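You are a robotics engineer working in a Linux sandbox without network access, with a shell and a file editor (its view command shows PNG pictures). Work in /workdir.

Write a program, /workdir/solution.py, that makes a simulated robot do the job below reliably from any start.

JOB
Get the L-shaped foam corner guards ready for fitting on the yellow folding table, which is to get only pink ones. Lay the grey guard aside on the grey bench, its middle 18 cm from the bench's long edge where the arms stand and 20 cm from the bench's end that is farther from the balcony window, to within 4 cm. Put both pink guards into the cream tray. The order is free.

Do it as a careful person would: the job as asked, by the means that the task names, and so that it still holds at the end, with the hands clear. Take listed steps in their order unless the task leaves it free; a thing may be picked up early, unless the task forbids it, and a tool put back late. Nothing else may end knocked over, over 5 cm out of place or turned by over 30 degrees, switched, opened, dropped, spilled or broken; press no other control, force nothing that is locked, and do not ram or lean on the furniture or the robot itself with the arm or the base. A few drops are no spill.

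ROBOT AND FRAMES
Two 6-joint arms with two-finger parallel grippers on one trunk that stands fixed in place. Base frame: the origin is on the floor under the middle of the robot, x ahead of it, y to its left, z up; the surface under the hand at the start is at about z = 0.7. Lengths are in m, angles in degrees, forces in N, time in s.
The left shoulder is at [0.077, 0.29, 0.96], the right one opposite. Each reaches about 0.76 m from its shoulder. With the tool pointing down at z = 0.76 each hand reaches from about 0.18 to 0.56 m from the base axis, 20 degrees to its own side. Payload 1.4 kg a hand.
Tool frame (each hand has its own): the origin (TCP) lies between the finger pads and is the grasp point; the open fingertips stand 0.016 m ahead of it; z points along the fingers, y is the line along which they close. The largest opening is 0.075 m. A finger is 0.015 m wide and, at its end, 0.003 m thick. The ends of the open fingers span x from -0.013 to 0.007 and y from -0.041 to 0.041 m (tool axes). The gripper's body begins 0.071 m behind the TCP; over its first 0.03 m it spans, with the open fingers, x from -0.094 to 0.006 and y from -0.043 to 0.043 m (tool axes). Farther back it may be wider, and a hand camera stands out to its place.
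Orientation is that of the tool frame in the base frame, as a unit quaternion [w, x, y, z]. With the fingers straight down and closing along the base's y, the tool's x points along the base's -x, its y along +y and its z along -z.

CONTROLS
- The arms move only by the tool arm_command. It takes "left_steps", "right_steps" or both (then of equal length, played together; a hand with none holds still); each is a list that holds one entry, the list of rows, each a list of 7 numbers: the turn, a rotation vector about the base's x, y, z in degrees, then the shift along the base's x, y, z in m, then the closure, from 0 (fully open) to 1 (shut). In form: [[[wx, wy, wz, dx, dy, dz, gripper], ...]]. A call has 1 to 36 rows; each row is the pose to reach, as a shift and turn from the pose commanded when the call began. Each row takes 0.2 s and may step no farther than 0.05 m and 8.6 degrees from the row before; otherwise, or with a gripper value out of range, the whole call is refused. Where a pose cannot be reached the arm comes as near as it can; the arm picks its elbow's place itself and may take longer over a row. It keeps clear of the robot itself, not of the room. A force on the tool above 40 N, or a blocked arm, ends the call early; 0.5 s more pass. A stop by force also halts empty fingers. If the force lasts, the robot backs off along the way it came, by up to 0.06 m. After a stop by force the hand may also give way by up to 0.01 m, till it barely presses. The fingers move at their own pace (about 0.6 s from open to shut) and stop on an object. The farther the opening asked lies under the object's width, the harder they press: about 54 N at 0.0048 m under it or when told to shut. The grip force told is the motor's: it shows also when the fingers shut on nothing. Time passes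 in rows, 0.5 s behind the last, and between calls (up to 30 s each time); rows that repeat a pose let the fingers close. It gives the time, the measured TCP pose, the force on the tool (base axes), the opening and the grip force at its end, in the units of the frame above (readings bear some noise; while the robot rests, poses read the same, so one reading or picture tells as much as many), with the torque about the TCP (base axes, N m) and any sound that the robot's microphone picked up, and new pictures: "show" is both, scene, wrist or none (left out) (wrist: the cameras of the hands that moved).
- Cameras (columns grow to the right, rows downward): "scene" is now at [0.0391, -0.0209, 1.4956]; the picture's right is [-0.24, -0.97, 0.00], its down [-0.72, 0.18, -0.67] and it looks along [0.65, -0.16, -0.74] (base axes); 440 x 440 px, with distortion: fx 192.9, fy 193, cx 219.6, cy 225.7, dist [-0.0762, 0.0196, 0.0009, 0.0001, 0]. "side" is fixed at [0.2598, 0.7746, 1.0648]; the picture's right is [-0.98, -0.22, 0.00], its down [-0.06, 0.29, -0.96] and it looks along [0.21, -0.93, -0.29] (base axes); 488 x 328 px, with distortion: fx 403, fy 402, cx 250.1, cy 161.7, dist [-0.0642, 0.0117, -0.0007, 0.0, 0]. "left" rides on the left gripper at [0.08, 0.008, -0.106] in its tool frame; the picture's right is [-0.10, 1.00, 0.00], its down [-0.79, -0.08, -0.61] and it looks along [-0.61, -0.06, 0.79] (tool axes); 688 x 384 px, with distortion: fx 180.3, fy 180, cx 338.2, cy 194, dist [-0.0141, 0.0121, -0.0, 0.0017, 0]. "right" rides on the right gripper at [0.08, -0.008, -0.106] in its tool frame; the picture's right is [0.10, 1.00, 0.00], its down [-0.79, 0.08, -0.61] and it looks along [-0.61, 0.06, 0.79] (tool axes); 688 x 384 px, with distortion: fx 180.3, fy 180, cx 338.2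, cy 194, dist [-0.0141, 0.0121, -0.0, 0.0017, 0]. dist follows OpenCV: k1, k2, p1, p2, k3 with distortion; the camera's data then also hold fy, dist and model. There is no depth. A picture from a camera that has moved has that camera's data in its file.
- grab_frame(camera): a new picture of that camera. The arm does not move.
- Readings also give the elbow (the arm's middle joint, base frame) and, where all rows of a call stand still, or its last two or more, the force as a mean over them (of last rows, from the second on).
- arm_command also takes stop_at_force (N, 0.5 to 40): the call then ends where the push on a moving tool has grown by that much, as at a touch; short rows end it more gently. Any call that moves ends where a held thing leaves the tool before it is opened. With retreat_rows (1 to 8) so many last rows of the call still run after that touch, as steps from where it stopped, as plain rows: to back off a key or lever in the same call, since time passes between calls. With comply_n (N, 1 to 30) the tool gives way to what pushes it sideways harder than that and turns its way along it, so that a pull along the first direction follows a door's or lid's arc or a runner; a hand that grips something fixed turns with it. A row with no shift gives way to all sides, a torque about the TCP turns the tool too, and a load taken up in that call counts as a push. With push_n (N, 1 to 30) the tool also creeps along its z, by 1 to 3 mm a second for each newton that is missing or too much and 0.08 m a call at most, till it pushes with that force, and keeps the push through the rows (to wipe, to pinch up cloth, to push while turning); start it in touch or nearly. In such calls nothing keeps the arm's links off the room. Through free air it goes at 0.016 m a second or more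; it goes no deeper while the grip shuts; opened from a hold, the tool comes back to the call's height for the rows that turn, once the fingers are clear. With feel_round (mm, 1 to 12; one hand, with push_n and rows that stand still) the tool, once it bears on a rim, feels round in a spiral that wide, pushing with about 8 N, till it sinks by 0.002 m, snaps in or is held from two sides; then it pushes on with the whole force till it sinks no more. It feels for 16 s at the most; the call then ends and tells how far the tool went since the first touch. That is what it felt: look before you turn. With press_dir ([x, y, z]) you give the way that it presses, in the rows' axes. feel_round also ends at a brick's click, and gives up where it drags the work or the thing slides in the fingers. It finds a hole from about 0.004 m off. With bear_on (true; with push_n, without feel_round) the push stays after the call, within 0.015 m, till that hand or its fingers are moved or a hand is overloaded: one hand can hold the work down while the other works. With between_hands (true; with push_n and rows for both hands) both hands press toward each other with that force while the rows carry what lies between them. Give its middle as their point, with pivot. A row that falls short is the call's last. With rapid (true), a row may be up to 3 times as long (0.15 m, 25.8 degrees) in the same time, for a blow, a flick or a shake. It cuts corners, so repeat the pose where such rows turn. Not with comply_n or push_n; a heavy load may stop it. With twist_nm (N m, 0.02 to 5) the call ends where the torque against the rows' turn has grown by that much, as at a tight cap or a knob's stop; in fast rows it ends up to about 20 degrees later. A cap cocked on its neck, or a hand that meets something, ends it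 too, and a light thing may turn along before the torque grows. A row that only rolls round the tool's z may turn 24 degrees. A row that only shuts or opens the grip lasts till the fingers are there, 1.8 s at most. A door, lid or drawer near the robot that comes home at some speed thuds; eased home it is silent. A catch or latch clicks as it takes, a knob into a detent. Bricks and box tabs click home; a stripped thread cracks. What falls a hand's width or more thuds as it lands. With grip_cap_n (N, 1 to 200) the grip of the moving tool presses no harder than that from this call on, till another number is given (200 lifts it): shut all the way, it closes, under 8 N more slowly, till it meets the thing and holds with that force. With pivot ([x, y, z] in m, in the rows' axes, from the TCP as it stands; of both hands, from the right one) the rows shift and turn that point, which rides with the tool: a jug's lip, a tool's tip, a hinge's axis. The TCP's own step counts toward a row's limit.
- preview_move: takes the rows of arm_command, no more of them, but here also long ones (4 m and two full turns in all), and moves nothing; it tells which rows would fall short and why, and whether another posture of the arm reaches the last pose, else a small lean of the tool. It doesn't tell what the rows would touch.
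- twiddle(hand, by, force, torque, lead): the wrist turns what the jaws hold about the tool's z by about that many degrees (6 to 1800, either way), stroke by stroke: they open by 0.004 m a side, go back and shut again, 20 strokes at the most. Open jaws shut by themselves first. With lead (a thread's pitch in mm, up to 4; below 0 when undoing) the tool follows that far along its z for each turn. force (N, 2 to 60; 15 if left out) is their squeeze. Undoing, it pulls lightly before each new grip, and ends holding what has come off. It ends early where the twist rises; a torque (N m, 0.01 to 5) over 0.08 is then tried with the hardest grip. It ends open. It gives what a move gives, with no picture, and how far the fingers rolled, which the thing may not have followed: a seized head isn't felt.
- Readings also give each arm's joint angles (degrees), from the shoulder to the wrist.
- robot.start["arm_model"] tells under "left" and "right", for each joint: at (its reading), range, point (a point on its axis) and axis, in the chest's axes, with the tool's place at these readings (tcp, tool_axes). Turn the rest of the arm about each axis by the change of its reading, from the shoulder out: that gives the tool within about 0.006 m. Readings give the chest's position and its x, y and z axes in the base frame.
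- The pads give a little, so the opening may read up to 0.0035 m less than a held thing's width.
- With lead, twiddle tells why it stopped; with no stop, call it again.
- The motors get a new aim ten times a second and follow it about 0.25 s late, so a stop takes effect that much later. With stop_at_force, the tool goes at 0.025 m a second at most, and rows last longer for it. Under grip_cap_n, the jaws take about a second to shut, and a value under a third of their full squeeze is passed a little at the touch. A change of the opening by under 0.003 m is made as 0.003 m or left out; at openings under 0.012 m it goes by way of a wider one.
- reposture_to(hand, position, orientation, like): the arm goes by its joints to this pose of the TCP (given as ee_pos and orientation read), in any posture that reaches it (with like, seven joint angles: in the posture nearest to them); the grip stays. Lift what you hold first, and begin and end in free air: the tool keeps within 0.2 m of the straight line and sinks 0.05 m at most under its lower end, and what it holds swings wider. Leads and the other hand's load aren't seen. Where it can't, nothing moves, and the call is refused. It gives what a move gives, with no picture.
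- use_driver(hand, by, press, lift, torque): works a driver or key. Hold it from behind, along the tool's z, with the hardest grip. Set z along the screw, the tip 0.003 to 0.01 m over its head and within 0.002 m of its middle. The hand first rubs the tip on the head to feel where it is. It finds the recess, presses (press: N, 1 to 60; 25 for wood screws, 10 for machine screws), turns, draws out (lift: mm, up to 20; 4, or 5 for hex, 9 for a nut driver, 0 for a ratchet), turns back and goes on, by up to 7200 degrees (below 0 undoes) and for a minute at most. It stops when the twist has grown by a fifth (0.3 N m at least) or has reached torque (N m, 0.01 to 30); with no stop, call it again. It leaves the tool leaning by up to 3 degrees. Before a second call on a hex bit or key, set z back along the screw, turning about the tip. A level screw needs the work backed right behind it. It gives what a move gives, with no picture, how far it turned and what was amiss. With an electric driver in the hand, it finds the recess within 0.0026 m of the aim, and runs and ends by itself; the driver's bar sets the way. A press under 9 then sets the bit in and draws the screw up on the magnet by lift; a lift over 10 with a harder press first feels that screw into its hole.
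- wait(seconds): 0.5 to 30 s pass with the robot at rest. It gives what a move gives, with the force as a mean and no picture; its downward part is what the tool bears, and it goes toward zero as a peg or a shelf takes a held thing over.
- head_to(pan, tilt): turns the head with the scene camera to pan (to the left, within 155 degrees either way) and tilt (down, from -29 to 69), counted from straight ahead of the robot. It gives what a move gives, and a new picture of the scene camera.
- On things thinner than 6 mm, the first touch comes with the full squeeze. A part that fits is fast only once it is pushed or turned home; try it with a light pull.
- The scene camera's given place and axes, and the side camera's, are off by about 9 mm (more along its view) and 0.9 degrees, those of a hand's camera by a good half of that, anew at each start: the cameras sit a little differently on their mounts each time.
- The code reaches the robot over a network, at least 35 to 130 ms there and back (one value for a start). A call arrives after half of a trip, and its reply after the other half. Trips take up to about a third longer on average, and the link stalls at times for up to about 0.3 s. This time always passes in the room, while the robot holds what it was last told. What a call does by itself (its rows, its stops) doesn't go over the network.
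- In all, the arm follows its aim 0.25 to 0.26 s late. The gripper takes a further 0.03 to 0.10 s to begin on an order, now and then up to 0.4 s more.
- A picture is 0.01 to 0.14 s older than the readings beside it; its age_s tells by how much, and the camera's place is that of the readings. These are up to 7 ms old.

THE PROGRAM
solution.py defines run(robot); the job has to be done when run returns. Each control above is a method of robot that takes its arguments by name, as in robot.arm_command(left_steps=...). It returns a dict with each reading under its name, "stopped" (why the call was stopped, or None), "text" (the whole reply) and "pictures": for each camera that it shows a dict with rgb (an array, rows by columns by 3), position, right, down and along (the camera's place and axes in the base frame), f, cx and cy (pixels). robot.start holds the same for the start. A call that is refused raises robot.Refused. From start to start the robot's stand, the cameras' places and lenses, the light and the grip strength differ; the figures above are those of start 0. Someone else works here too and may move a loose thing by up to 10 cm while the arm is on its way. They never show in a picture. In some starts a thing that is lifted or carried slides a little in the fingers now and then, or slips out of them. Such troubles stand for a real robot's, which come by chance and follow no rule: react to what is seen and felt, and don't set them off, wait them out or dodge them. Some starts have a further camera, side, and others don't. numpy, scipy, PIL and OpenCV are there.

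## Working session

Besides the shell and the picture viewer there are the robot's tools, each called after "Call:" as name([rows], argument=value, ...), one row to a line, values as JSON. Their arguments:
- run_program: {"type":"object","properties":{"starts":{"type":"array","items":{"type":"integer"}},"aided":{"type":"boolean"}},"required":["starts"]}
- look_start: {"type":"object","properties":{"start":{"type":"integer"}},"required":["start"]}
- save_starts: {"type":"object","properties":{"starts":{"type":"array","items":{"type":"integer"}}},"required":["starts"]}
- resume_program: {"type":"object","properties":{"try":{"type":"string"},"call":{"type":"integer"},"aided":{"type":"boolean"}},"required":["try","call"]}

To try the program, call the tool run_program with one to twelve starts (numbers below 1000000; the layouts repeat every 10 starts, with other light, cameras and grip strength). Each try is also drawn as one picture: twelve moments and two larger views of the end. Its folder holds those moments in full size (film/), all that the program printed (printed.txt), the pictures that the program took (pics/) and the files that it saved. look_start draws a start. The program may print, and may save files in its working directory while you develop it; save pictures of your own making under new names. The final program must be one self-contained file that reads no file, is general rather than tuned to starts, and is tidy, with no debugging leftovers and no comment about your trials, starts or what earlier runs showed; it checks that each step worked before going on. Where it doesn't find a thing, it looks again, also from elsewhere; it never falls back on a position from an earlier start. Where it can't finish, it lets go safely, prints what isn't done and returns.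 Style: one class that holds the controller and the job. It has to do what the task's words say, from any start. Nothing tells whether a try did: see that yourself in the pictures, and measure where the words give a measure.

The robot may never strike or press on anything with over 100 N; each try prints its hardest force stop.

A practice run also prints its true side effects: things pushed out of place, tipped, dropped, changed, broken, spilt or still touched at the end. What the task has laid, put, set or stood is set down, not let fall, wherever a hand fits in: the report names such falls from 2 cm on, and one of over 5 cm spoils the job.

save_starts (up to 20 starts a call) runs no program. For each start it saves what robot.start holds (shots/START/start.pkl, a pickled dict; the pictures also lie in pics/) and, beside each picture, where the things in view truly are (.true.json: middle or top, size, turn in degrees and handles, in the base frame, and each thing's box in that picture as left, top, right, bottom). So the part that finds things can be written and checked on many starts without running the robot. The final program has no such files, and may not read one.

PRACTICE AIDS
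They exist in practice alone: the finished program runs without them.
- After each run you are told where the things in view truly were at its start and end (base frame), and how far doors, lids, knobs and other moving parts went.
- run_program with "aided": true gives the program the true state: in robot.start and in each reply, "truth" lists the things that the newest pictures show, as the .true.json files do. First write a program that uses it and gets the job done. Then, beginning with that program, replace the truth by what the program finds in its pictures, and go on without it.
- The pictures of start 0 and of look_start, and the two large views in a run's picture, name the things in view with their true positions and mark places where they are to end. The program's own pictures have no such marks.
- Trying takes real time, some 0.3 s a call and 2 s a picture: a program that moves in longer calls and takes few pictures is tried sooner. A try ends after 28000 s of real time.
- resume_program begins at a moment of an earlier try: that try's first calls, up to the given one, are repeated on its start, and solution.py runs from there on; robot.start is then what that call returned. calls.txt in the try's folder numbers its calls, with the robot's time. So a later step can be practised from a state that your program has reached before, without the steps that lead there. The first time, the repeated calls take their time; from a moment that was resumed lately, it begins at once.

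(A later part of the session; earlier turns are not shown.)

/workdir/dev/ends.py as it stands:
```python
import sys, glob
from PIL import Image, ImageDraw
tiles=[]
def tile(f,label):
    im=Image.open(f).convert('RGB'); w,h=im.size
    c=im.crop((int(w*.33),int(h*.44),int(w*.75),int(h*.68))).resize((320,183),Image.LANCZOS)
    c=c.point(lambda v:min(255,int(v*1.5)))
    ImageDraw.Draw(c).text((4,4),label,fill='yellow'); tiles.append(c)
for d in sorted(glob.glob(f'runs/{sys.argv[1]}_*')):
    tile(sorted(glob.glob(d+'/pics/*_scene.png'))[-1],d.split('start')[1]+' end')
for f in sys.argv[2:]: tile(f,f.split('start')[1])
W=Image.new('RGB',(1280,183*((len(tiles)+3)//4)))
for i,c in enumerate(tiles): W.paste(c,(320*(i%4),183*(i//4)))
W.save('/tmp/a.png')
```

Call:
run_program(starts=[930000,931111,932222,933333,934444,935555,936666,937777,938888,939999,941017,942124])

```text
start 930000: the program ran to its end; ended at 160 s after 66 calls; force stops 0; side effects: none; picture: runs/080_start930000/film.png
truly, at the start (base frame, m): spare corner guard middle [0.512, -0.08, 0.719], turned -90.0 degrees; grey bench top [0.465, 0.105, 0.7], turned -90.0 degrees; corner guard middle [0.492, 0.12, 0.717], turned -90.0 degrees; guard tray middle [0.49, -0.08, 0.717], turned -90.0 degrees; corner guard middle [0.512, 0.28, 0.717], turned -90.0 degrees
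truly, at the end (base frame, m): spare corner guard middle [0.504, -0.309, 0.717], turned -78.0 degrees; grey bench top [0.465, 0.105, 0.7], turned -90.0 degrees; corner guard middle [0.455, -0.036, 0.719], turned -47.0 degrees; guard tray middle [0.49, -0.08, 0.717], turned -90.0 degrees; corner guard middle [0.468, -0.127, 0.719], turned -42.0 degrees
truly, parts that move: spray bottle trigger turns from 0 (shut) to 20 (open) degrees: -0 at the start, -0 to -0 on the way, -0 at the end; inner table legs turns from 0 (shut) to 60 (open) degrees: -0 at the start, -0 to -0 on the way, -0 at the end
Done: the grey guard lies aside and both pink guards are in the tray.

start 931111: the program ran to its end; ended at 159 s after 66 calls; force stops 0; side effects: none; picture: runs/080_start931111/film.png
truly, at the start (base frame, m): spare corner guard middle [0.562, -0.08, 0.719], turned -90.0 degrees; grey bench top [0.515, 0.105, 0.7], turned -90.0 degrees; corner guard middle [0.542, 0.12, 0.717], turned -90.0 degrees; guard tray middle [0.54, -0.08, 0.717], turned -90.0 degrees; corner guard middle [0.562, 0.28, 0.717], turned -90.0 degrees
truly, at the end (base frame, m): spare corner guard middle [0.543, -0.29, 0.717], turned -86.0 degrees; grey bench top [0.515, 0.105, 0.7], turned -90.0 degrees; corner guard middle [0.495, -0.04, 0.719], turned -133.0 degrees; guard tray middle [0.54, -0.08, 0.717], turned -90.0 degrees; corner guard middle [0.566, -0.1, 0.719], turned -90.0 degrees
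Done: the grey guard lies aside and both pink guards are in the tray.

start 932222: the program ran to its end; ended at 159 s after 66 calls; force stops 0; side effects: none; picture: runs/080_start932222/film.png
truly, at the start (base frame, m): spare corner guard middle [0.512, -0.13, 0.719], turned -90.0 degrees; grey bench top [0.465, 0.055, 0.7], turned -90.0 degrees; corner guard middle [0.492, 0.07, 0.717], turned -90.0 degrees; guard tray middle [0.49, -0.13, 0.717], turned -90.0 degrees; corner guard middle [0.512, 0.23, 0.717], turned -90.0 degrees
truly, at the end (base frame, m): spare corner guard middle [0.492, -0.356, 0.717], turned -90.0 degrees; grey bench top [0.465, 0.055, 0.7], turned -90.0 degrees; corner guard middle [0.457, -0.094, 0.719], turned -105.0 degrees; guard tray middle [0.49, -0.13, 0.717], turned -90.0 degrees; corner guard middle [0.527, -0.154, 0.719], turned -88.0 degrees
truly, parts that move: inner table legs turns from 0 (shut) to 60 (open) degrees: -0 at the start, -0 to -0 on the way, -0 at the end
Done: the grey guard lies aside and both pink guards are in the tray.

start 933333: the program ran to its end; ended at 127 s after 52 calls; force stops 0; side effects: none; picture: runs/080_start933333/film.png
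truly, at the start (base frame, m): spare corner guard middle [0.512, -0.08, 0.719], turned -90.0 degrees; grey bench top [0.465, 0.105, 0.7], turned -90.0 degrees; corner guard middle [0.492, 0.12, 0.717], turned -90.0 degrees; guard tray middle [0.49, -0.08, 0.717], turned -90.0 degrees; corner guard middle [0.512, 0.28, 0.717], turned -90.0 degrees
truly, at the end (base frame, m): spare corner guard middle [0.496, -0.301, 0.717], turned -85.0 degrees; grey bench top [0.465, 0.105, 0.7], turned -90.0 degrees; corner guard middle [0.447, -0.035, 0.719], turned -54.0 degrees; guard tray middle [0.49, -0.08, 0.717], turned -90.0 degrees; corner guard middle [0.46, -0.115, 0.719], turned -164.0 degrees
truly, parts that move: inner table legs turns from 0 (shut) to 60 (open) degrees: -0 at the start, -0 to -0 on the way, -0 at the end
Done: the grey guard lies aside and both pink guards are in the tray.

start 934444: the program ran to its end; ended at 164 s after 66 calls; force stops 0; side effects: none; picture: runs/080_start934444/film.png
truly, at the start (base frame, m): spare corner guard middle [0.562, -0.08, 0.719], turned -90.0 degrees; grey bench top [0.515, 0.105, 0.7], turned -90.0 degrees; corner guard middle [0.542, 0.12, 0.717], turned -90.0 degrees; guard tray middle [0.54, -0.08, 0.717], turned -90.0 degrees; corner guard middle [0.562, 0.28, 0.717], turned -90.0 degrees
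truly, at the end (base frame, m): spare corner guard middle [0.542, -0.302, 0.717], turned -90.0 degrees; grey bench top [0.515, 0.105, 0.7], turned -90.0 degrees; corner guard middle [0.497, -0.045, 0.719], turned -120.0 degrees; guard tray middle [0.54, -0.08, 0.717], turned -90.0 degrees; corner guard middle [0.561, -0.109, 0.719], turned -54.0 degrees
Done: the grey guard lies aside and both pink guards are in the tray.

start 935555: the program ran to its end; ended at 160 s after 67 calls; force stops 0; side effects: none; picture: runs/080_start935555/film.png
truly, at the start (base frame, m): spare corner guard middle [0.512, -0.13, 0.719], turned -90.0 degrees; grey bench top [0.465, 0.055, 0.7], turned -90.0 degrees; corner guard middle [0.492, 0.07, 0.717], turned -90.0 degrees; guard tray middle [0.49, -0.13, 0.717], turned -90.0 degrees; corner guard middle [0.512, 0.23, 0.717], turned -90.0 degrees
truly, at the end (base frame, m): spare corner guard middle [0.499, -0.336, 0.717], turned -84.0 degrees; grey bench top [0.465, 0.055, 0.7], turned -90.0 degrees; corner guard middle [0.461, -0.082, 0.719], turned -136.0 degrees; guard tray middle [0.49, -0.13, 0.717], turned -90.0 degrees; corner guard middle [0.518, -0.151, 0.719], turned -89.0 degrees
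truly, parts that move: inner table legs turns from 0 (shut) to 60 (open) degrees: -0 at the start, -0 to -0 on the way, -0 at the end
Done: the grey guard lies aside and both pink guards are in the tray.

start 936666: the program ran to its end; ended at 128 s after 53 calls; force stops 0; side effects: none; picture: runs/080_start936666/film.png
truly, at the start (base frame, m): spare corner guard middle [0.512, -0.08, 0.719], turned -90.0 degrees; grey bench top [0.465, 0.105, 0.7], turned -90.0 degrees; corner guard middle [0.492, 0.12, 0.717], turned -90.0 degrees; guard tray middle [0.49, -0.08, 0.717], turned -90.0 degrees; corner guard middle [0.512, 0.28, 0.717], turned -90.0 degrees
truly, at the end (base frame, m): spare corner guard middle [0.499, -0.298, 0.717], turned -84.0 degrees; grey bench top [0.465, 0.105, 0.7], turned -90.0 degrees; corner guard middle [0.453, -0.043, 0.719], turned -45.0 degrees; guard tray middle [0.488, -0.087, 0.717], turned -90.0 degrees; corner guard middle [0.456, -0.117, 0.719], turned -127.0 degrees
truly, parts that move: inner table legs turns from 0 (shut) to 60 (open) degrees: -0 at the start, -0 to -0 on the way, -0 at the end
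Done: the grey guard lies aside and both pink guards are in the tray.

start 937777: the program ran to its end; ended at 157 s after 67 calls; force stops 0; side effects: none; picture: runs/080_start937777/film.png
truly, at the start (base frame, m): spare corner guard middle [0.562, -0.08, 0.719], turned -90.0 degrees; grey bench top [0.515, 0.105, 0.7], turned -90.0 degrees; corner guard middle [0.542, 0.12, 0.717], turned -90.0 degrees; guard tray middle [0.54, -0.08, 0.717], turned -90.0 degrees; corner guard middle [0.562, 0.28, 0.717], turned -90.0 degrees
truly, at the end (base frame, m): spare corner guard middle [0.551, -0.298, 0.717], turned -89.0 degrees; grey bench top [0.515, 0.105, 0.7], turned -90.0 degrees; corner guard middle [0.496, -0.039, 0.719], turned -131.0 degrees; guard tray middle [0.54, -0.08, 0.717], turned -90.0 degrees; corner guard middle [0.568, -0.1, 0.719], turned -90.0 degrees
Done: the grey guard lies aside and both pink guards are in the tray.

start 938888: the program ran to its end; ended at 161 s after 68 calls; force stops 0; side effects: none; picture: runs/080_start938888/film.png
truly, at the start (base frame, m): spare corner guard middle [0.512, -0.13, 0.719], turned -90.0 degrees; grey bench top [0.465, 0.055, 0.7], turned -90.0 degrees; corner guard middle [0.492, 0.07, 0.717], turned -90.0 degrees; guard tray middle [0.49, -0.13, 0.717], turned -90.0 degrees; corner guard middle [0.512, 0.23, 0.717], turned -90.0 degrees
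truly, at the end (base frame, m): spare corner guard middle [0.5, -0.347, 0.717], turned -93.0 degrees; grey bench top [0.465, 0.055, 0.7], turned -90.0 degrees; corner guard middle [0.46, -0.084, 0.719], turned -139.0 degrees; guard tray middle [0.49, -0.13, 0.717], turned -90.0 degrees; corner guard middle [0.518, -0.155, 0.719], turned -89.0 degrees
truly, parts that move: spray bottle trigger turns from 0 (shut) to 20 (open) degrees: -0 at the start, -0 to -0 on the way, -0 at the end; inner table legs turns from 0 (shut) to 60 (open) degrees: -0 at the start, -0 to -0 on the way, -0 at the end
Done: the grey guard lies aside and both pink guards are in the tray.

start 939999: the program ran to its end; ended at 160 s after 65 calls; force stops 0; side effects: none; picture: runs/080_start939999/film.png
truly, at the start (base frame, m): spare corner guard middle [0.512, -0.13, 0.719], turned -90.0 degrees; grey bench top [0.465, 0.055, 0.7], turned -90.0 degrees; corner guard middle [0.492, 0.07, 0.717], turned -90.0 degrees; guard tray middle [0.49, -0.13, 0.717], turned -90.0 degrees; corner guard middle [0.512, 0.23, 0.717], turned -90.0 degrees
truly, at the end (base frame, m): spare corner guard middle [0.501, -0.338, 0.717], turned -84.0 degrees; grey bench top [0.465, 0.055, 0.7], turned -90.0 degrees; corner guard middle [0.464, -0.076, 0.719], turned -139.0 degrees; guard tray middle [0.49, -0.13, 0.717], turned -90.0 degrees; corner guard middle [0.513, -0.152, 0.719], turned -90.0 degrees
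truly, parts that move: inner table legs turns from 0 (shut) to 60 (open) degrees: -0 at the start, -0 to -0 on the way, -0 at the end
Done: the grey guard lies aside and both pink guards are in the tray.

start 941017: the program ran to its end; ended at 161 s after 66 calls; force stops 0; side effects: none; picture: runs/080_start941017/film.png
truly, at the start (base frame, m): spare corner guard middle [0.562, -0.08, 0.719], turned -90.0 degrees; grey bench top [0.515, 0.105, 0.7], turned -90.0 degrees; corner guard middle [0.542, 0.12, 0.717], turned -90.0 degrees; guard tray middle [0.54, -0.08, 0.717], turned -90.0 degrees; corner guard middle [0.562, 0.28, 0.717], turned -90.0 degrees
truly, at the end (base frame, m): spare corner guard middle [0.547, -0.301, 0.717], turned -88.0 degrees; grey bench top [0.515, 0.105, 0.7], turned -90.0 degrees; corner guard middle [0.497, -0.041, 0.719], turned -132.0 degrees; guard tray middle [0.539, -0.08, 0.717], turned -90.0 degrees; corner guard middle [0.564, -0.104, 0.719], turned -90.0 degrees
truly, parts that move: inner table legs turns from 0 (shut) to 60 (open) degrees: -0 at the start, -0 to -0 on the way, -0 at the end
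Done: the grey guard lies aside and both pink guards are in the tray.

start 942124: the program ran to its end; ended at 164 s after 65 calls; force stops 0; side effects: none; picture: runs/080_start942124/film.png
truly, at the start (base frame, m): spare corner guard middle [0.562, -0.08, 0.719], turned -90.0 degrees; grey bench top [0.515, 0.105, 0.7], turned -90.0 degrees; corner guard middle [0.542, 0.12, 0.717], turned -90.0 degrees; guard tray middle [0.54, -0.08, 0.717], turned -90.0 degrees; corner guard middle [0.562, 0.28, 0.717], turned -90.0 degrees
truly, at the end (base frame, m): spare corner guard middle [0.542, -0.3, 0.717], turned -90.0 degrees; grey bench top [0.515, 0.105, 0.7], turned -90.0 degrees; corner guard middle [0.5, -0.045, 0.719], turned -121.0 degrees; guard tray middle [0.54, -0.08, 0.717], turned -90.0 degrees; corner guard middle [0.568, -0.103, 0.719], turned -75.0 degrees
Done: the grey guard lies aside and both pink guards are in the tray.
```

```bash
cd /workdir && md5sum solution.py dev/final_v12.py && wc -l solution.py && python dev/ends.py 080 && ls runs | tail -5
```

```text
69873e9bc67d0b69a72122a171f8680c  solution.py
69873e9bc67d0b69a72122a171f8680c  dev/final_v12.py
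1029 solution.py
080_start937777
080_start938888
080_start939999
080_start941017
080_start942124
```

View /tmp/a.png

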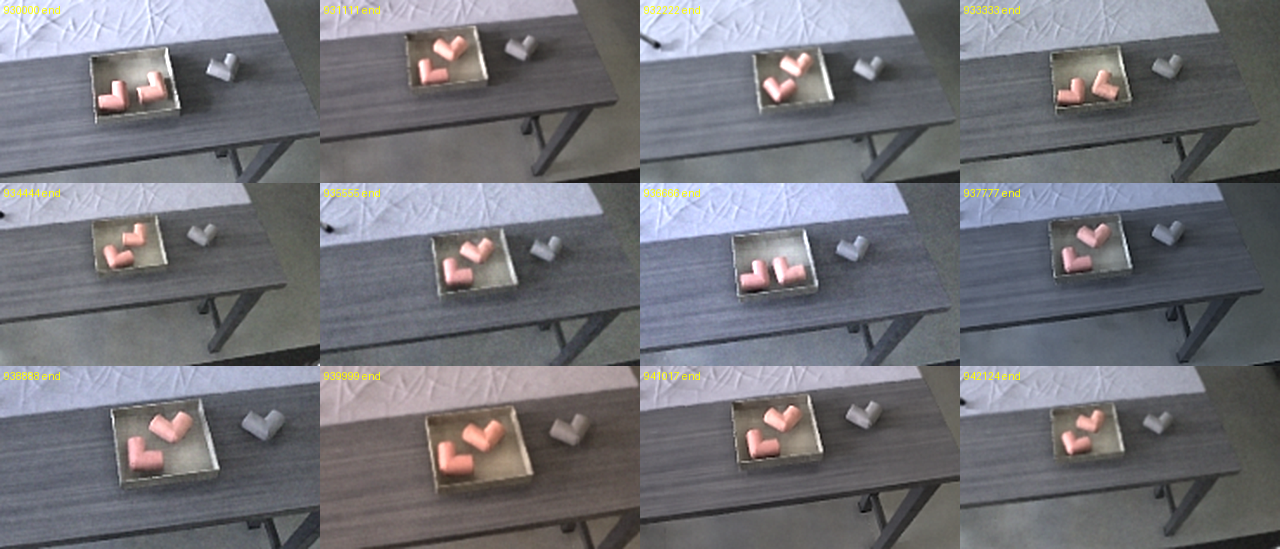

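```bash
cd /workdir && sed -n 1,520p solution.py
```

```text
"""Lay the grey corner guard aside on the bench and put both pink guards into the tray.

The head camera finds the window, the bench, the tray and the guards by their colours and outlines. One
guard is moved at a time, guided by the hand's camera, and the bench is looked over again after each move.
A guard that slips is laid flat and set down anew; if it has knocked the tray away, the tray is slid back.
A pose is (x, y, turn) in the base frame; a guard at turn 0 opens toward +x.
"""
from contextlib import suppress

import cv2
import numpy as np
from scipy import ndimage
from scipy.spatial.transform import Rotation

UP = np.array([0.0, 0.0, 1.0])
TOP = 0.70

# Sizes of the things. SECTION is the cut through a guard's leg, as (inward, up).
BENCH = np.array([0.29, 1.21])
TRAY, RIM = np.array([0.17, 0.19]), 0.035
APEX, BEVEL, LEG, WIDE, TALL = -0.0392, 0.0097, 0.0657, 0.0348, 0.034
SECTION = np.array([[34.8, 27.2], [27, 34], [17.2, 33.6], [9.3, 30.7], [2.8, 25.3],
                    [0, 17], [1, 7.6], [7.5, 0.2], [17.2, 0], [22.4, 8]]) / 1000

# The grey guard's place, from the bench's near edge and from its end that is farther from the window.
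ASIDE = np.array([0.18, 0.20])
ASIDE_TOLERANCE = 0.028

# The hand in tool axes; a finger's y counts from its pad.
FINGERTIP = np.array([[8, 0.4, 16], [8, 3.4, 16], [-2, 0.4, 16], [9, 0.4, -12], [9, 7.4, -12], [-25, 0.4, -12]]) / 1000
FINGER = np.vstack([FINGERTIP, [[x, y, -0.057] for x in (-0.05, 0.02) for y in (0, 0.028)]])
PALM = np.array([[x, y, z] for x in (-0.094, 0.02) for y in (-0.06, 0.06) for z in (-0.09, -0.06)])

# A guard is held across one leg. A grip is (hand, leg, flip, lean); the lean from upright is in degrees.
GRIP_AT, GRIP_HEIGHT, GRIP_FORCE = np.array([0.0106, 0.0252]), 0.025, 9
FULL_OPEN, PICK_OPEN, DROP_OPEN, PINCH = 0.075, 0.066, 0.046, 0.013
HELD, WALL_HELD = (0.008, 0.042), (0.0005, 0.006)
LEAN_COST = {10: 0.012, 15: 0.008, 20: 0.003, 25: 0, 30: 0, 35: 0.03, 40: 0.05}

# Lifts above the grip: to carry over the rim, to carry in the open, to stay over the rim, to take a guard by its top,
# and the further lift for a guard that may hang down from the fingers.
CARRY, CARRY_LOW, OVER_RIM, SHALLOW, DROOP = 0.065, 0.035, 0.031, 0.011, 0.02

# A fallen guard may stand on one leg or lean on something: (tilt, heading of the tilt's axis) in degrees.
STANDING = [(tilt, way) for tilt in (70, 86) for way in (225, 315)]
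LEANING = [(tilt, way) for tilt in (25, 48) for way in range(0, 360, 45)]

# How far its upper leg comes forward as it rolls flat, for each metre that it is raised, and the lift to push it over at.
ROLL, STROKE = 1.3, 0.04

# Colour mixes, and for each kind of outline the mix that is higher inside and the weight of plain shading.
LIGHT, RED, YELLOW = np.array([1, 1, 1]) / 3, np.array([1, -1, 0]), np.array([0, 1, -1])
CONTRAST = {"pink": (2 * RED, 0.2), "grey in tray": (-3 * YELLOW, 0.5), "grey": (0.4 * LIGHT, 0.6),
            "tray": (4 * YELLOW + 0.4 * LIGHT, 0.2), "fingers": (-LIGHT, 0)}
HEAD_VIEWS = [(-8, 55), (-25, 50), (10, 50), (-8, 42), (-8, 66)]
HAND_VIEWS = [("right", -0.2), ("right", -0.4), ("left", 0.0), ("left", 0.2)]
AROUND = np.radians(np.arange(0, 360, 15))

# How many moves are made at the most, and how many may fail in a row before another guard goes first.
ROUNDS, PATIENCE = 40, 6


class GuardSorter:
    def __init__(self, robot):
        self.robot = robot
        self.reading = robot.start
        self.aim = {hand: self.tool(hand) for hand in ("left", "right")}
        self.gap = {hand: FULL_OPEN for hand in self.aim}
        self.arms = {hand: self.arm_geometry(robot.start, hand) for hand in self.aim}
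        self.mount = {}
        self.head_offset = np.zeros(3)
        self.window = self.bench = self.tray = self.grey = None
        self.pinks = []
        self.slipped = {}
        self.before_slip = None
        self.grips = [(hand, leg, flip, lean) for hand in self.arms for leg in (1, -1) for flip in (0, 1) for lean in LEAN_COST]
        self.failed = []
        self.guard_shape = [
            np.c_[self.on_leg(leg, np.r_[np.maximum(SECTION[:, 0], BEVEL), np.full(len(SECTION), LEG)], np.tile(SECTION[:, 0], 2)),
                  np.tile(SECTION[:, 1], 2)] for leg in (1, -1)]
        self.guard_outline = np.vstack([
            self.on_leg(leg, [0.006, 0.026, 0.046, LEG, LEG, LEG], [0, 0, 0, 0, WIDE / 2, WIDE]) for leg in (1, -1)])

    # Geometry on the bench

    @staticmethod
    def to_world(pose, points):
        pose = np.asarray(pose)
        c, s = np.cos(pose[..., 2, None]), np.sin(pose[..., 2, None])
        x, y = points[..., 0], points[..., 1]
        return np.stack([pose[..., 0, None] + c * x - s * y, pose[..., 1, None] + s * x + c * y], -1)

    @staticmethod
    def to_local(pose, points):
        c, s = np.cos(pose[2]), np.sin(pose[2])
        return (points - pose[:2]) @ np.array([[c, -s], [s, c]])

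    @staticmethod
    def apart(first, second):
        return np.linalg.norm(first[..., :2] - second[..., :2], axis=-1)

    @staticmethod
    def turned(first, second):
        return np.abs(np.angle(np.exp(1j * (first[..., 2] - second[..., 2]))))

    @staticmethod
    def between(first, second, share):
        """The pose this share of the way from first to second, turning the short way round."""
        way = second - first
        way[..., 2] = np.angle(np.exp(1j * way[..., 2]))
        return first + share * way

    def moved_along(self, poses, source, target):
        """Where poses go if they ride on a thing that goes from source to target."""
        rows = np.atleast_2d(poses)
        return np.c_[self.to_world(target, self.to_local(source, rows[:, :2])), rows[:, 2] + target[2] - source[2]].reshape(poses.shape)

    @staticmethod
    def on_leg(leg, along, inward):
        along, inward = np.broadcast_arrays(along, inward)
        return np.stack([APEX + (along + inward) / np.sqrt(2), leg * (along - inward) / np.sqrt(2)], -1)

    @staticmethod
    def box_shape(size, height):
        return [np.array([[x * size[0], y * size[1], z] for x in (-0.5, 0.5) for y in (-0.5, 0.5) for z in (0, height)])]

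    def tipped_shape(self, over, tilt=0.0, way=0.0):
        """A guard's shape, upside down if over, tilted about the level axis at this heading, resting on the bench."""
        turn = Rotation.from_rotvec([tilt * np.cos(way), tilt * np.sin(way), 0]) * Rotation.from_rotvec([over * np.pi, 0, 0])
        points = turn.apply(np.vstack(self.guard_shape) - TALL / 2 * UP)
        return np.split(points - points[:, 2].min() * UP, 2)

    def held_at(self, place, heading):
        """The pose of a guard whose leg 1 has this heading and is held at this place."""
        turn = heading - np.pi / 4
        return np.r_[place[:2] - self.to_world([0, 0, turn], GRIP_AT[None])[0], turn]

    def advanced(self, pose, distance):
        """A guard's pose, shifted along its leg 1."""
        return np.r_[self.to_world(pose, np.full((1, 2), distance / np.sqrt(2)))[0], pose[2]]

    def stand(self, pose, points):
        return np.c_[self.to_world(pose, points), points[:, 2] + TOP]

    def box_distance(self, pose, size, points):
        beyond = np.abs(self.to_local(pose, points)) - np.asarray(size) / 2
        return np.linalg.norm(np.maximum(beyond, 0), axis=-1) + np.minimum(beyond.max(-1), 0)

    def guard_distance(self, pose, points):
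        local = self.to_local(pose, points)
        legs = [np.r_[self.on_leg(leg, LEG / 2, WIDE / 2), leg * np.pi / 4] for leg in (1, -1)]
        return np.minimum(*[self.box_distance(leg, (LEG, WIDE), local) for leg in legs])

    def wall_distance(self, tray, poses, points):
        """Distance of points from the tray's walls; negative beyond them, as seen from a guard at these poses."""
        return np.sign(self.box_distance(tray, TRAY, poses[..., None, :2])) * self.box_distance(tray, TRAY, points)

    def in_tray(self, pose):
        return self.box_distance(self.tray, TRAY, self.to_world(pose, self.guard_outline)).max() < 0.008

    def aside(self):
        return np.r_[self.to_world(self.bench, (ASIDE - BENCH / 2) * [[1, self.window]])[0], self.bench[2]]

    # Pictures

    @staticmethod
    def make_view(picture, shift):
        lens = np.array([[picture["f"], 0, picture["cx"]], [0, picture.get("fy", picture["f"]), picture["cy"]], [0, 0, 1]])
        rgb = cv2.undistort(picture["rgb"].astype(np.float32) + 6, lens, np.array(picture.get("dist", np.zeros(5)), float))
        seen = cv2.erode(np.uint8(rgb.min(2) > 5.9), np.ones((5, 5)), borderValue=0) > 0
        eye = np.array(picture["position"]) + shift
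        axes = np.array([picture["right"], picture["down"], picture["along"]], float).T
        return dict(rgb=np.maximum(rgb, 6), seen=seen, lens=lens, eye=eye, axes=axes, pivot=eye)

    @staticmethod
    def project(view, points):
        local = (points - view["eye"]) @ view["axes"]
        return (local / np.maximum(local[..., 2:], 1e-3)) @ view["lens"][:2].T

    @staticmethod
    def cast(view, points, height):
        eye = view["eye"]
        return eye[:2] + (points - eye)[:, :2] * ((height - eye[2]) / (points[:, 2:] - eye[2]))

    @staticmethod
    def sample(image, pixels):
        return cv2.remap(np.float32(image), np.float32(np.clip(pixels, -1e4, 1e4)), None, cv2.INTER_LINEAR)

    def flat_pixels(self, view, frame, xs, ys, height=TOP):
        """Pixels of a level grid, with its rows along ys and its columns along xs."""
        grid = np.stack(np.meshgrid(xs, ys), -1)
        return self.project(view, np.dstack([self.to_world(frame, grid), np.full(grid.shape[:2], height)]))

    def cover(self, view, parts, grow):
        mask = np.zeros(view["seen"].shape, np.uint8)
        for part in parts:
            corners = np.clip(self.project(view, part), -5000, 5000)
            cv2.fillConvexPoly(mask, cv2.convexHull(np.int32(np.round(corners))), 1)
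        return cv2.dilate(mask, np.ones((2 * grow + 1,) * 2)) > 0

    def silhouette(self, view, shape, pose, grow):
        return self.cover(view, [self.stand(pose, part) for part in shape], grow)

    def add_features(self, view):
        """Make maps in which each kind of thing stands out, with the bench's top as the neutral colour."""
        pixels = self.flat_pixels(view, self.bench, *np.linspace(-0.45, 0.45, 60) * BENCH[:, None])
        shown = self.sample(view["seen"], pixels) > 0.99
        colours = self.sample(cv2.GaussianBlur(view["rgb"], (0, 0), 2), pixels)[shown] if shown.any() else view["rgb"][view["seen"]]
        tint = cv2.GaussianBlur(view["rgb"], (0, 0), 0.8) / np.median(colours, 0)
        tone = np.log(tint)
        view["features"] = {
            "pink": np.clip(np.minimum(tone @ RED, 0.7 * tint @ RED) / 0.1, 0, 2.2),
            "tray": np.clip(tint @ YELLOW / 0.05, -1, 3),
            "grey in tray": -tone @ YELLOW / 0.04,
            "grey": tone @ LIGHT / 0.15}
        view["pink"] = cv2.dilate(np.uint8(view["features"]["pink"] > 1.3), np.ones((3, 3))) > 0
        return view

    @staticmethod
    def masked(view, usable):
        return dict(view, seen=view["seen"] & usable)

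    def without(self, view, guards):
        return self.masked(view, ~self.cover(view, [self.stand(guard, leg) for guard in guards for leg in self.guard_shape], 1))

    def search(self, view, shape, kind, frame, span, turns, cell=0.003):
        """Find the pose near frame at which the shape stands out best from a band around it."""
        height = TOP + TALL / 2
        radius = int((np.linalg.norm(shape[0][:, :2], axis=1).max() + 0.06) / cell)
        count = np.int32(np.asarray(span) / cell)
        pixels = self.flat_pixels(view, frame, *[np.arange(-n - radius, n + radius + 1) * cell for n in count], height)
        weight, value = self.sample(view["seen"], pixels), self.sample(view["features"][kind], pixels)
        value -= np.sum(value * weight) / (weight.sum() + 1e-6)
        layers = weight, weight * value, weight * value ** 2
        best = -1.0, frame
        for turn in turns:
            inner = np.zeros((2 * radius + 1,) * 2, np.uint8)
            for part in shape:
                shadow = self.to_local(frame, self.cast(view, self.stand(frame + [0, 0, turn], part), height))
                cv2.fillConvexPoly(inner, cv2.convexHull(np.int32((shadow / cell + radius) * 16)), 1, shift=4)
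            band = (cv2.distanceTransform(1 - inner, cv2.DIST_L2, 5) < 0.012 / cell) & (inner == 0)
            sums = np.array([[cv2.matchTemplate(layer, np.float32(region / max(region.sum(), 1)), cv2.TM_CCORR)
                              for region in (inner, band)] for layer in layers])
            share = np.maximum(sums[0], 1e-3)
            mean = sums[1] / share
            scatter = np.maximum(sums[2] / share - mean ** 2, 0).sum(0)
            step = mean[0] - mean[1]
            score = step / np.sqrt(step ** 2 + 2 * scatter + 1) * np.minimum(share[0] / 0.6, 1) * np.minimum(share[1] / 0.35, 1)
            row, column = np.unravel_index(score.argmax(), score.shape)
            if score[row, column] > best[0]:
                place = self.to_world(frame, (np.array([[column, row]]) - count) * cell)[0]
                best = float(score[row, column]), np.r_[place, frame[2] + turn]
        return best

    def contour(self, view, shape, pose):
        """Points and tangents, in the shape's own frame, along its outline as the camera sees it."""
        shadows = [np.float32(self.cast(view, self.stand(pose, part), TOP)) for part in shape]
        points, tangents = [], []
        for index, part in enumerate(shape):
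            corners = cv2.convexHull(shadows[index], returnPoints=False).ravel()
            loop = part[np.r_[corners, corners[0]]]
            lengths = np.linalg.norm(np.diff(loop, axis=0), axis=1) + 1e-9
            ends = np.cumsum(lengths)
            marks = (np.arange(80) + 0.5) / 80 * ends[-1]
            side = np.searchsorted(ends, marks)
            along = (loop[side + 1] - loop[side]) / lengths[side, None]
            spots = loop[side + 1] - along * (ends[side] - marks)[:, None]
            keep = np.ones(len(spots), bool)
            for other in shadows[:index] + shadows[index + 1:]:
                hull = cv2.convexHull(other)
                keep &= [cv2.pointPolygonTest(hull, spot, True) < -0.001 for spot in self.cast(view, self.stand(pose, spots), TOP).tolist()]
            points.append(spots[keep])
            tangents.append(along[keep])
        return np.vstack(points), np.vstack(tangents)

    def edges(self, view, points, ahead, mix, shade, reach):
        """Look across an outline for its edges: their pixels, normals, trust and which are in sight."""
        pixels = self.project(view, points)
        along = self.project(view, ahead) - pixels
        along /= np.linalg.norm(along, axis=1, keepdims=True) + 1e-9
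        normal = along[:, ::-1] * [-1, 1]
        offsets = np.arange(-reach - 2, reach + 2.1, 0.5)
        line = pixels[:, None] + offsets[:, None] * normal[:, None]
< truncated lines 284-289 >
...)
        shift = np.clip(0.5 * (before - after) / (before - 2 * top + after - 1e-9), -1, 1)
        shown = seen[:, np.abs(offsets) <= 2].all(1)
        trust = np.clip(top / 0.06, 0, 1) * (top >= np.maximum(before, after)) * shown
        return pixels + (offsets[peak] + 0.5 * shift)[:, None] * normal, normal, trust, shown

    def placed(self, view, pose, points, change):
        """The points of a thing at pose after a change: (x, y, turn) of the thing, (rise, roll, pitch) of the bench."""
        change = np.atleast_2d(change)
        spots = np.dstack([self.to_world(pose + change[:, :3], points), points[:, 2] + TOP + change[:, 3:4]])
        tilts = Rotation.from_rotvec(np.c_[change[:, 4:], np.zeros(len(change))]).as_matrix()
        return view["pivot"] + (spots - view["pivot"]) @ tilts.transpose(0, 2, 1)

    def fit(self, view, pose, outline, spread, reach, change=np.zeros(6)):
        """Fit a change (see placed) of about the size of spread to the edges within reach pixels.

        Returns the share of the outline that lies on edges, the pose and the levelled view.
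        """
        spread = np.asarray(spread) + 1e-7
        state = change / spread
        for reach in np.round(np.linspace(reach, 2, 5)):
            points, tangents, mix, shade = outline(pose + (state * spread)[:3])
            spots, ahead = (self.placed(view, pose, points + k * tangents, state * spread)[0] for k in (0, 1e-4))
            found, normal, trust, shown = self.edges(view, spots, ahead, mix, shade, reach)
            for _ in range(4):
                nudged = (state + 1e-3 * np.eye(7, 6, -1)) * spread
                misses = ((self.project(view, self.placed(view, pose, points, nudged)) - found) * normal).sum(2)
                miss, slopes = misses[0], (misses[1:] - misses[0]) * 1e3
                weight = trust / (1 + (miss / (0.25 * reach + 0.3)) ** 2) * 25 / max(shown.sum(), 25)
                state = state - np.linalg.solve(slopes * weight @ slopes.T + np.eye(6), slopes @ (weight * miss) + state)
        quality = np.sum(trust * (np.abs(miss) < 1.5)) / max(shown.sum(), 0.4 * len(points))
        change = state * spread
        back = Rotation.from_rotvec([*change[4:], 0]).inv().as_matrix()
        eye = view["pivot"] + back @ (view["eye"] - view["pivot"]) - change[3] * UP
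        return quality, pose + change[:3], dict(view, eye=eye, axes=back @ view["axes"], rise=change[3])

    def scan(self, view, pose, outline, spread):
        """Like fit, but from the likeliest of many changes, drawn ever closer round the best so far."""
        tone = np.log(cv2.GaussianBlur(view["rgb"], (0, 0), 1.0))
        points, tangents, mix, shade = (part[::2] if np.ndim(part) and len(part) > 3 else part for part in outline(pose))
        random = np.random.default_rng(0)
        best = np.zeros((1, 6))
        for scale, width in ((1, 6), (0.25, 5), (0.12, 4), (0.06, 3)):
            changes = np.vstack([best, best[random.integers(len(best), size=4000)] + scale * random.normal(size=(4000, 6)) * spread])
            pixels, ahead = (self.project(view, self.placed(view, pose, points + k * tangents, changes)) for k in (0, 1e-4))
            across = (ahead - pixels)[..., ::-1] * [-1, 1]
            across *= width / (np.linalg.norm(across, axis=2, keepdims=True) + 1e-9)
            step = self.sample(tone, pixels - across) - self.sample(tone, pixels + across)
            strength = np.minimum((np.maximum((step * mix).sum(2), 0) + shade * np.abs(step @ LIGHT)) / 0.25, 1)
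            seen = self.sample(view["seen"], pixels)
            score = (strength * seen).sum(1) / np.maximum(seen.sum(1), 0.4 * len(points))
            score -= 0.004 * ((changes / (np.asarray(spread) + 1e-7)) ** 2).sum(1)
            best = changes[np.argsort(-score)[:40]]
        return max((self.fit(view, pose, outline, spread, 8, change) for change in best[::8]), key=lambda fit: fit[0])

    def outline(self, view, shape, kind):
        return lambda pose: (*self.contour(view, shape, pose), *CONTRAST[kind])

    # Looking around

    def find_window(self):
        """The window's side, 1 for left and -1 for right: above eye level a wall is plain, a window full of upright edges."""
        def busyness(side):
            self.reading = self.robot.head_to(pan=90 * side, tilt=0)
            picture = self.reading["pictures"]["scene"]
            tone = np.log(cv2.GaussianBlur(np.float32(picture["rgb"][..., 2]), (0, 0), 1.5) + 6)
            return np.abs(np.diff(tone[int(picture["cy"] - 0.3 * picture["f"]):int(picture["cy"])])).mean()
        return max((1, -1), key=busyness)

    def find_bench_corner(self, view, cell=0.004):
        """The bench's near right corner: the floor is yellower than its top, the cloth behind it lighter."""
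        tone = np.log(cv2.GaussianBlur(view["rgb"], (0, 0), 0.8))
        yellow, light = tone @ YELLOW, tone @ LIGHT
        xs, ys, width = np.arange(0.1, 1.0, cell), np.arange(-0.95, 0.45, cell), int(round(BENCH[0] / cell))
        options = []
        for turn in np.radians(np.arange(-30, 31)):
            pixels = self.flat_pixels(view, [0, 0, turn], xs, ys[ys > -0.4][::3])
            tones, seen = self.sample(np.dstack([yellow, light]), pixels), self.sample(view["seen"], pixels) > 0.99
            step = (tones[:, 3:] - tones[:, :-3]) * (seen[:, 3:] & seen[:, :-3])[..., None]
            near, far = np.clip(step / [-0.06, 0.3], -1, 1).mean(0).T
            score = ndimage.maximum_filter1d(near, 7)[:-width] + far[width:]
            options.append((score.max(), turn, score.argmax() + 2))
        _, turn, edge = max(options)
        pixels = self.flat_pixels(view, [0, 0, turn], xs[edge + 3:edge + width - 3], ys)
        lanes = np.array([lane.mean(1) for lane in np.array_split(self.sample(yellow, pixels), 8, axis=1)])
        steps = sum(ndimage.correlate1d(lanes, np.r_[np.ones(n), 0, -np.ones(n)] / n, axis=1, mode="nearest") for n in (5, 30))
        seen = ndimage.minimum_filter1d(self.sample(view["seen"], pixels).min(1), 61)
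        end = (np.sort(steps, 0)[:2].mean(0) * seen).argmax()
        return np.r_[self.to_world([0, 0, turn], np.array([[xs[edge], ys[end]]]))[0], turn]

    @staticmethod
    def bench_outline(_pose):
        corners = np.array([[-1, 1, 0], [-1, -1, 0], [1, -1, 0], [1, 1, 0]]) * np.r_[BENCH / 2, 0]
        sides = zip(corners, np.roll(corners, -1, 0), (70, 35, 70, 20), (LIGHT, -3 * YELLOW, -LIGHT, -LIGHT))
        rows = [(start + share * (end - start), end - start, mix)
                for start, end, count, mix in sides for share in np.linspace(0.04, 0.96, count)]
        return *(np.array(column) for column in zip(*rows)), 0

    def spot(self, view, shape, kind, frame, span, turns):
        """Search a whole region for a thing: how well it stands out, and its pose."""
        score, pose = self.search(view, shape, kind, frame, span, turns)
        quality, pose, _ = self.fit(view, pose, self.outline(view, shape, kind), (0.03, 0.03, 0.3, 0, 0, 0), 2)
        return min(score, quality + 0.15), pose

    def find_things(self, quality, bench, view):
        """Add what a view, levelled on the bench's outline, shows to the things that are still missing."""
        if quality < 0.55:
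            return
        if self.bench is None:
            self.bench = bench
        view = self.add_features(dict(view, eye=view["eye"] + (self.bench - bench) * [1, 1, 0]))
        bench = np.r_[self.bench[:2], bench[2]]
        dull, tray_shape = self.masked(view, ~view["pink"]), self.box_shape(TRAY, RIM)
        if self.tray is None:
            score, tray = self.spot(dull, tray_shape, "tray", bench, (0.1, 0.5), np.radians(np.arange(-90, 90, 6)))
            if score < 0.55:
                return
            self.tray = tray
        while len(self.pinks) < 2:
            score, pink = self.spot(self.without(view, self.pinks), self.guard_shape, "pink", bench, BENCH / 2 + 0.02, AROUND)
            if score < 0.45 or any(self.apart(pink, other) < 0.025 for other in self.pinks):
                break
            self.pinks.append(pink)
        if self.grey is None:
            inside = self.masked(dull, self.silhouette(view, tray_shape, self.tray, 0))
            outside = self.masked(dull, self.silhouette(view, self.box_shape(BENCH - 0.015, 0), bench, 0)
                                  & ~self.silhouette(view, tray_shape, self.tray, 2))
            found = [self.spot(outside, self.tipped_shape(over), "grey", bench, BENCH / 2, AROUND) for over in (0, 1)]
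            found.append(self.spot(inside, self.guard_shape, "grey in tray", self.tray, TRAY / 2 - 0.015, AROUND))
            score, grey = max(found, key=lambda option: option[0])
            self.grey = grey if score > 0.55 else None

    def look_with_head(self, pan, tilt):
        self.reading = self.robot.head_to(pan=pan, tilt=tilt)
        view = self.make_view(self.reading["pictures"]["scene"], self.head_offset)
        corner = self.find_bench_corner(view)
        bench = np.r_[self.to_world(corner, BENCH[None] / 2)[0], corner[2]]
        self.find_things(*self.fit(view, bench, self.bench_outline, (0.03, 0.03, 0.1, 0.012, 0.012, 0.012), 5))

    def look_with_hand(self, hand, along):
        """Look from a hand at the stretch of the bench below it."""
        stretch = np.r_[self.to_world(self.bench, np.array([[0, along]]))[0], self.bench[2]]
        place = self.stand(stretch, np.array([[-0.04, 0, 0.2]]))[0]
        self.move(hand, [(place, self.tool_axes(stretch[2], 30))], 0.045, show="wrist")
        quality, bench, view = self.scan(self.hand_view(hand), self.bench, self.bench_outline, (0.008, 0.008, 0.04, 0.006, 0.04, 0.04))
        self.find_things(quality, bench, self.masked(view, self.silhouette(view, self.box_shape((BENCH[0], 0.4), 0.05), stretch, 0)))
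        self.park(hand)

    def survey(self):
        """With both hands out of the way, find everything afresh, from other viewpoints while something is missing."""
        for hand in self.arms:
            self.park(hand)
        self.bench = self.tray = self.grey = None
        self.pinks = []
        for pan, tilt in HEAD_VIEWS:
            if len(self.guards()) < 3:
                self.look_with_head(pan, tilt)
        for hand, along in HAND_VIEWS:
            if len(self.guards()) < 3 and self.bench is not None:
                self.look_with_hand(hand, along)

    # The hand cameras

    def calibrate(self, hand):
        """Find how the camera sits on the hand, from its own fingertips seen against the light cloth."""
        side = 1 if hand == "left" else -1
        self.gap[hand] = PICK_OPEN
        self.mount[hand] = np.zeros(3)
        for back, heading in ((0.05, 0.1), (0.02, -0.1)):
            place = np.array([self.bench[0] - back, side * 0.1, TOP + 0.2])
            self.move(hand, [(place, self.tool_axes(-side * heading, 30))], 0.045, show="wrist")
            place, axes = self.tool(hand)
            view = self.make_view(self.reading["pictures"][hand], 0)
            upright, origin = np.array([1, -1, -1]), (TOP + FINGERTIP[0, 2]) * UP
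            view.update(eye=(view["eye"] - place) @ axes * upright + origin, axes=(axes * upright).T @ view["axes"])
            shape = [finger * upright + origin - TOP * UP for finger in self.finger_pair(hand, FINGERTIP)]
            quality, pose, view = self.scan(view, np.zeros(3), self.outline(view, shape, "fingers"), (0.006, 0.006, 0, 0.007, 0, 0))
            if quality > 0.5:
                self.mount[hand] = -np.r_[pose[:2], view["rise"]] * upright
                return

    def finger_pair(self, hand, finger):
        finger = finger + [0, self.reading[hand + "_opening"] / 2, 0]
        return [finger, finger * [1, -1, 1]]

    def hand_view(self, hand):
        place, axes = self.tool(hand)
        view = dict(self.make_view(self.reading["pictures"][hand], axes @ self.mount.get(hand, np.zeros(3))), pivot=place)
        return self.masked(view, ~self.cover(view, [place + part @ axes.T for part in self.finger_pair(hand, FINGER) + [PALM]], 4))

    def unhidden_outline(self, view, shape, kind, guess, tray):
        """Like outline, less what the tray's walls hide of a guard that lies at guess."""
        def outline(pose):
            points, tangents = self.contour(view, shape, pose)
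            room = self.wall_distance(tray, guess, self.cast(view, self.stand(np.r_[guess[:2], pose[2]], points), TOP + RIM))
            keep = room >= min(0.003, np.median(room))
            return points[keep], tangents[keep], *CONTRAST[kind]
        return outline

    def sight_guard(self, hand, kind, guess, doubt, others, shift=0):
        """The pose of a guard lying flat and the rise of its grip, as this hand has to aim at them, or None."""
        view = self.without(self.hand_view(hand), [other + shift for other in others])
        outlines = [self.unhidden_outline(view, self.tipped_shape(over), kind, guess, self.tray + shift) for over in (0, 1)]
        fits = [(*self.scan(view, guess, outlines[over], (doubt, doubt, 10 * doubt, 0.006, 0.04, 0.04)), over) for over in (0, 1)]
        quality, pose, view, over = max(fits, key=lambda fit: fit[0])
        return (pose, view["rise"] - 0.004 * over) if quality > 0.55 else None

    def sight_leaning(self, hand, kind, guess, others):
        """Like sight_guard for a guard that is tilted, and how far its upper leg, which counts as leg 1, is raised.

        That leg is to be taken above the tray's rim.
        """
        view = self.add_features(self.without(self.hand_view(hand), others))
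        tips = STANDING if self.open_room(guess, others) > 0.03 else STANDING + LEANING
        shapes = [self.tipped_shape(over, *np.radians(tip)) for over in (0, 1) for tip in tips]
        found = [(*self.search(view, shape, kind, guess, (0.04, 0.04), turns), shape) for shape in shapes for turns in np.split(AROUND, 4)]
        fits = [(*self.scan(view, pose, self.outline(view, shape, kind), (0.005, 0.005, 0.1, 0.006, 0.04, 0.04)), shape)
                for _, pose, shape in sorted(found, key=lambda option: -option[0])[:16]]
        quality, pose, view, shape = max(fits, key=lambda fit: fit[0])
        if quality < 0.5:
            return None
        root, tip = max((self.stand(pose, leg).reshape(2, -1, 3).mean(1) for leg in shape), key=lambda ends: ends[1, 2])
        held = 0.25 * root + 0.75 * tip
        raised = held[2] - TOP - TALL / 2
        return self.held_at(held, np.arctan2(tip[1] - root[1], tip[0] - root[0])), view["rise"] + max(raised, OVER_RIM), raised

    def sight_tray(self, hand, guess, others, held=None):
        """The tray's pose as this hand, which may hold a guard, has to aim at it, or None if it is not near the guess."""
        view = self.without(self.hand_view(hand), others)
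        if held is not None:
            lifted = self.tool(hand)[0][2] - TOP - GRIP_HEIGHT
            view = self.masked(view, ~self.silhouette(view, [part + lifted * UP for part in self.guard_shape], held, 8))
```

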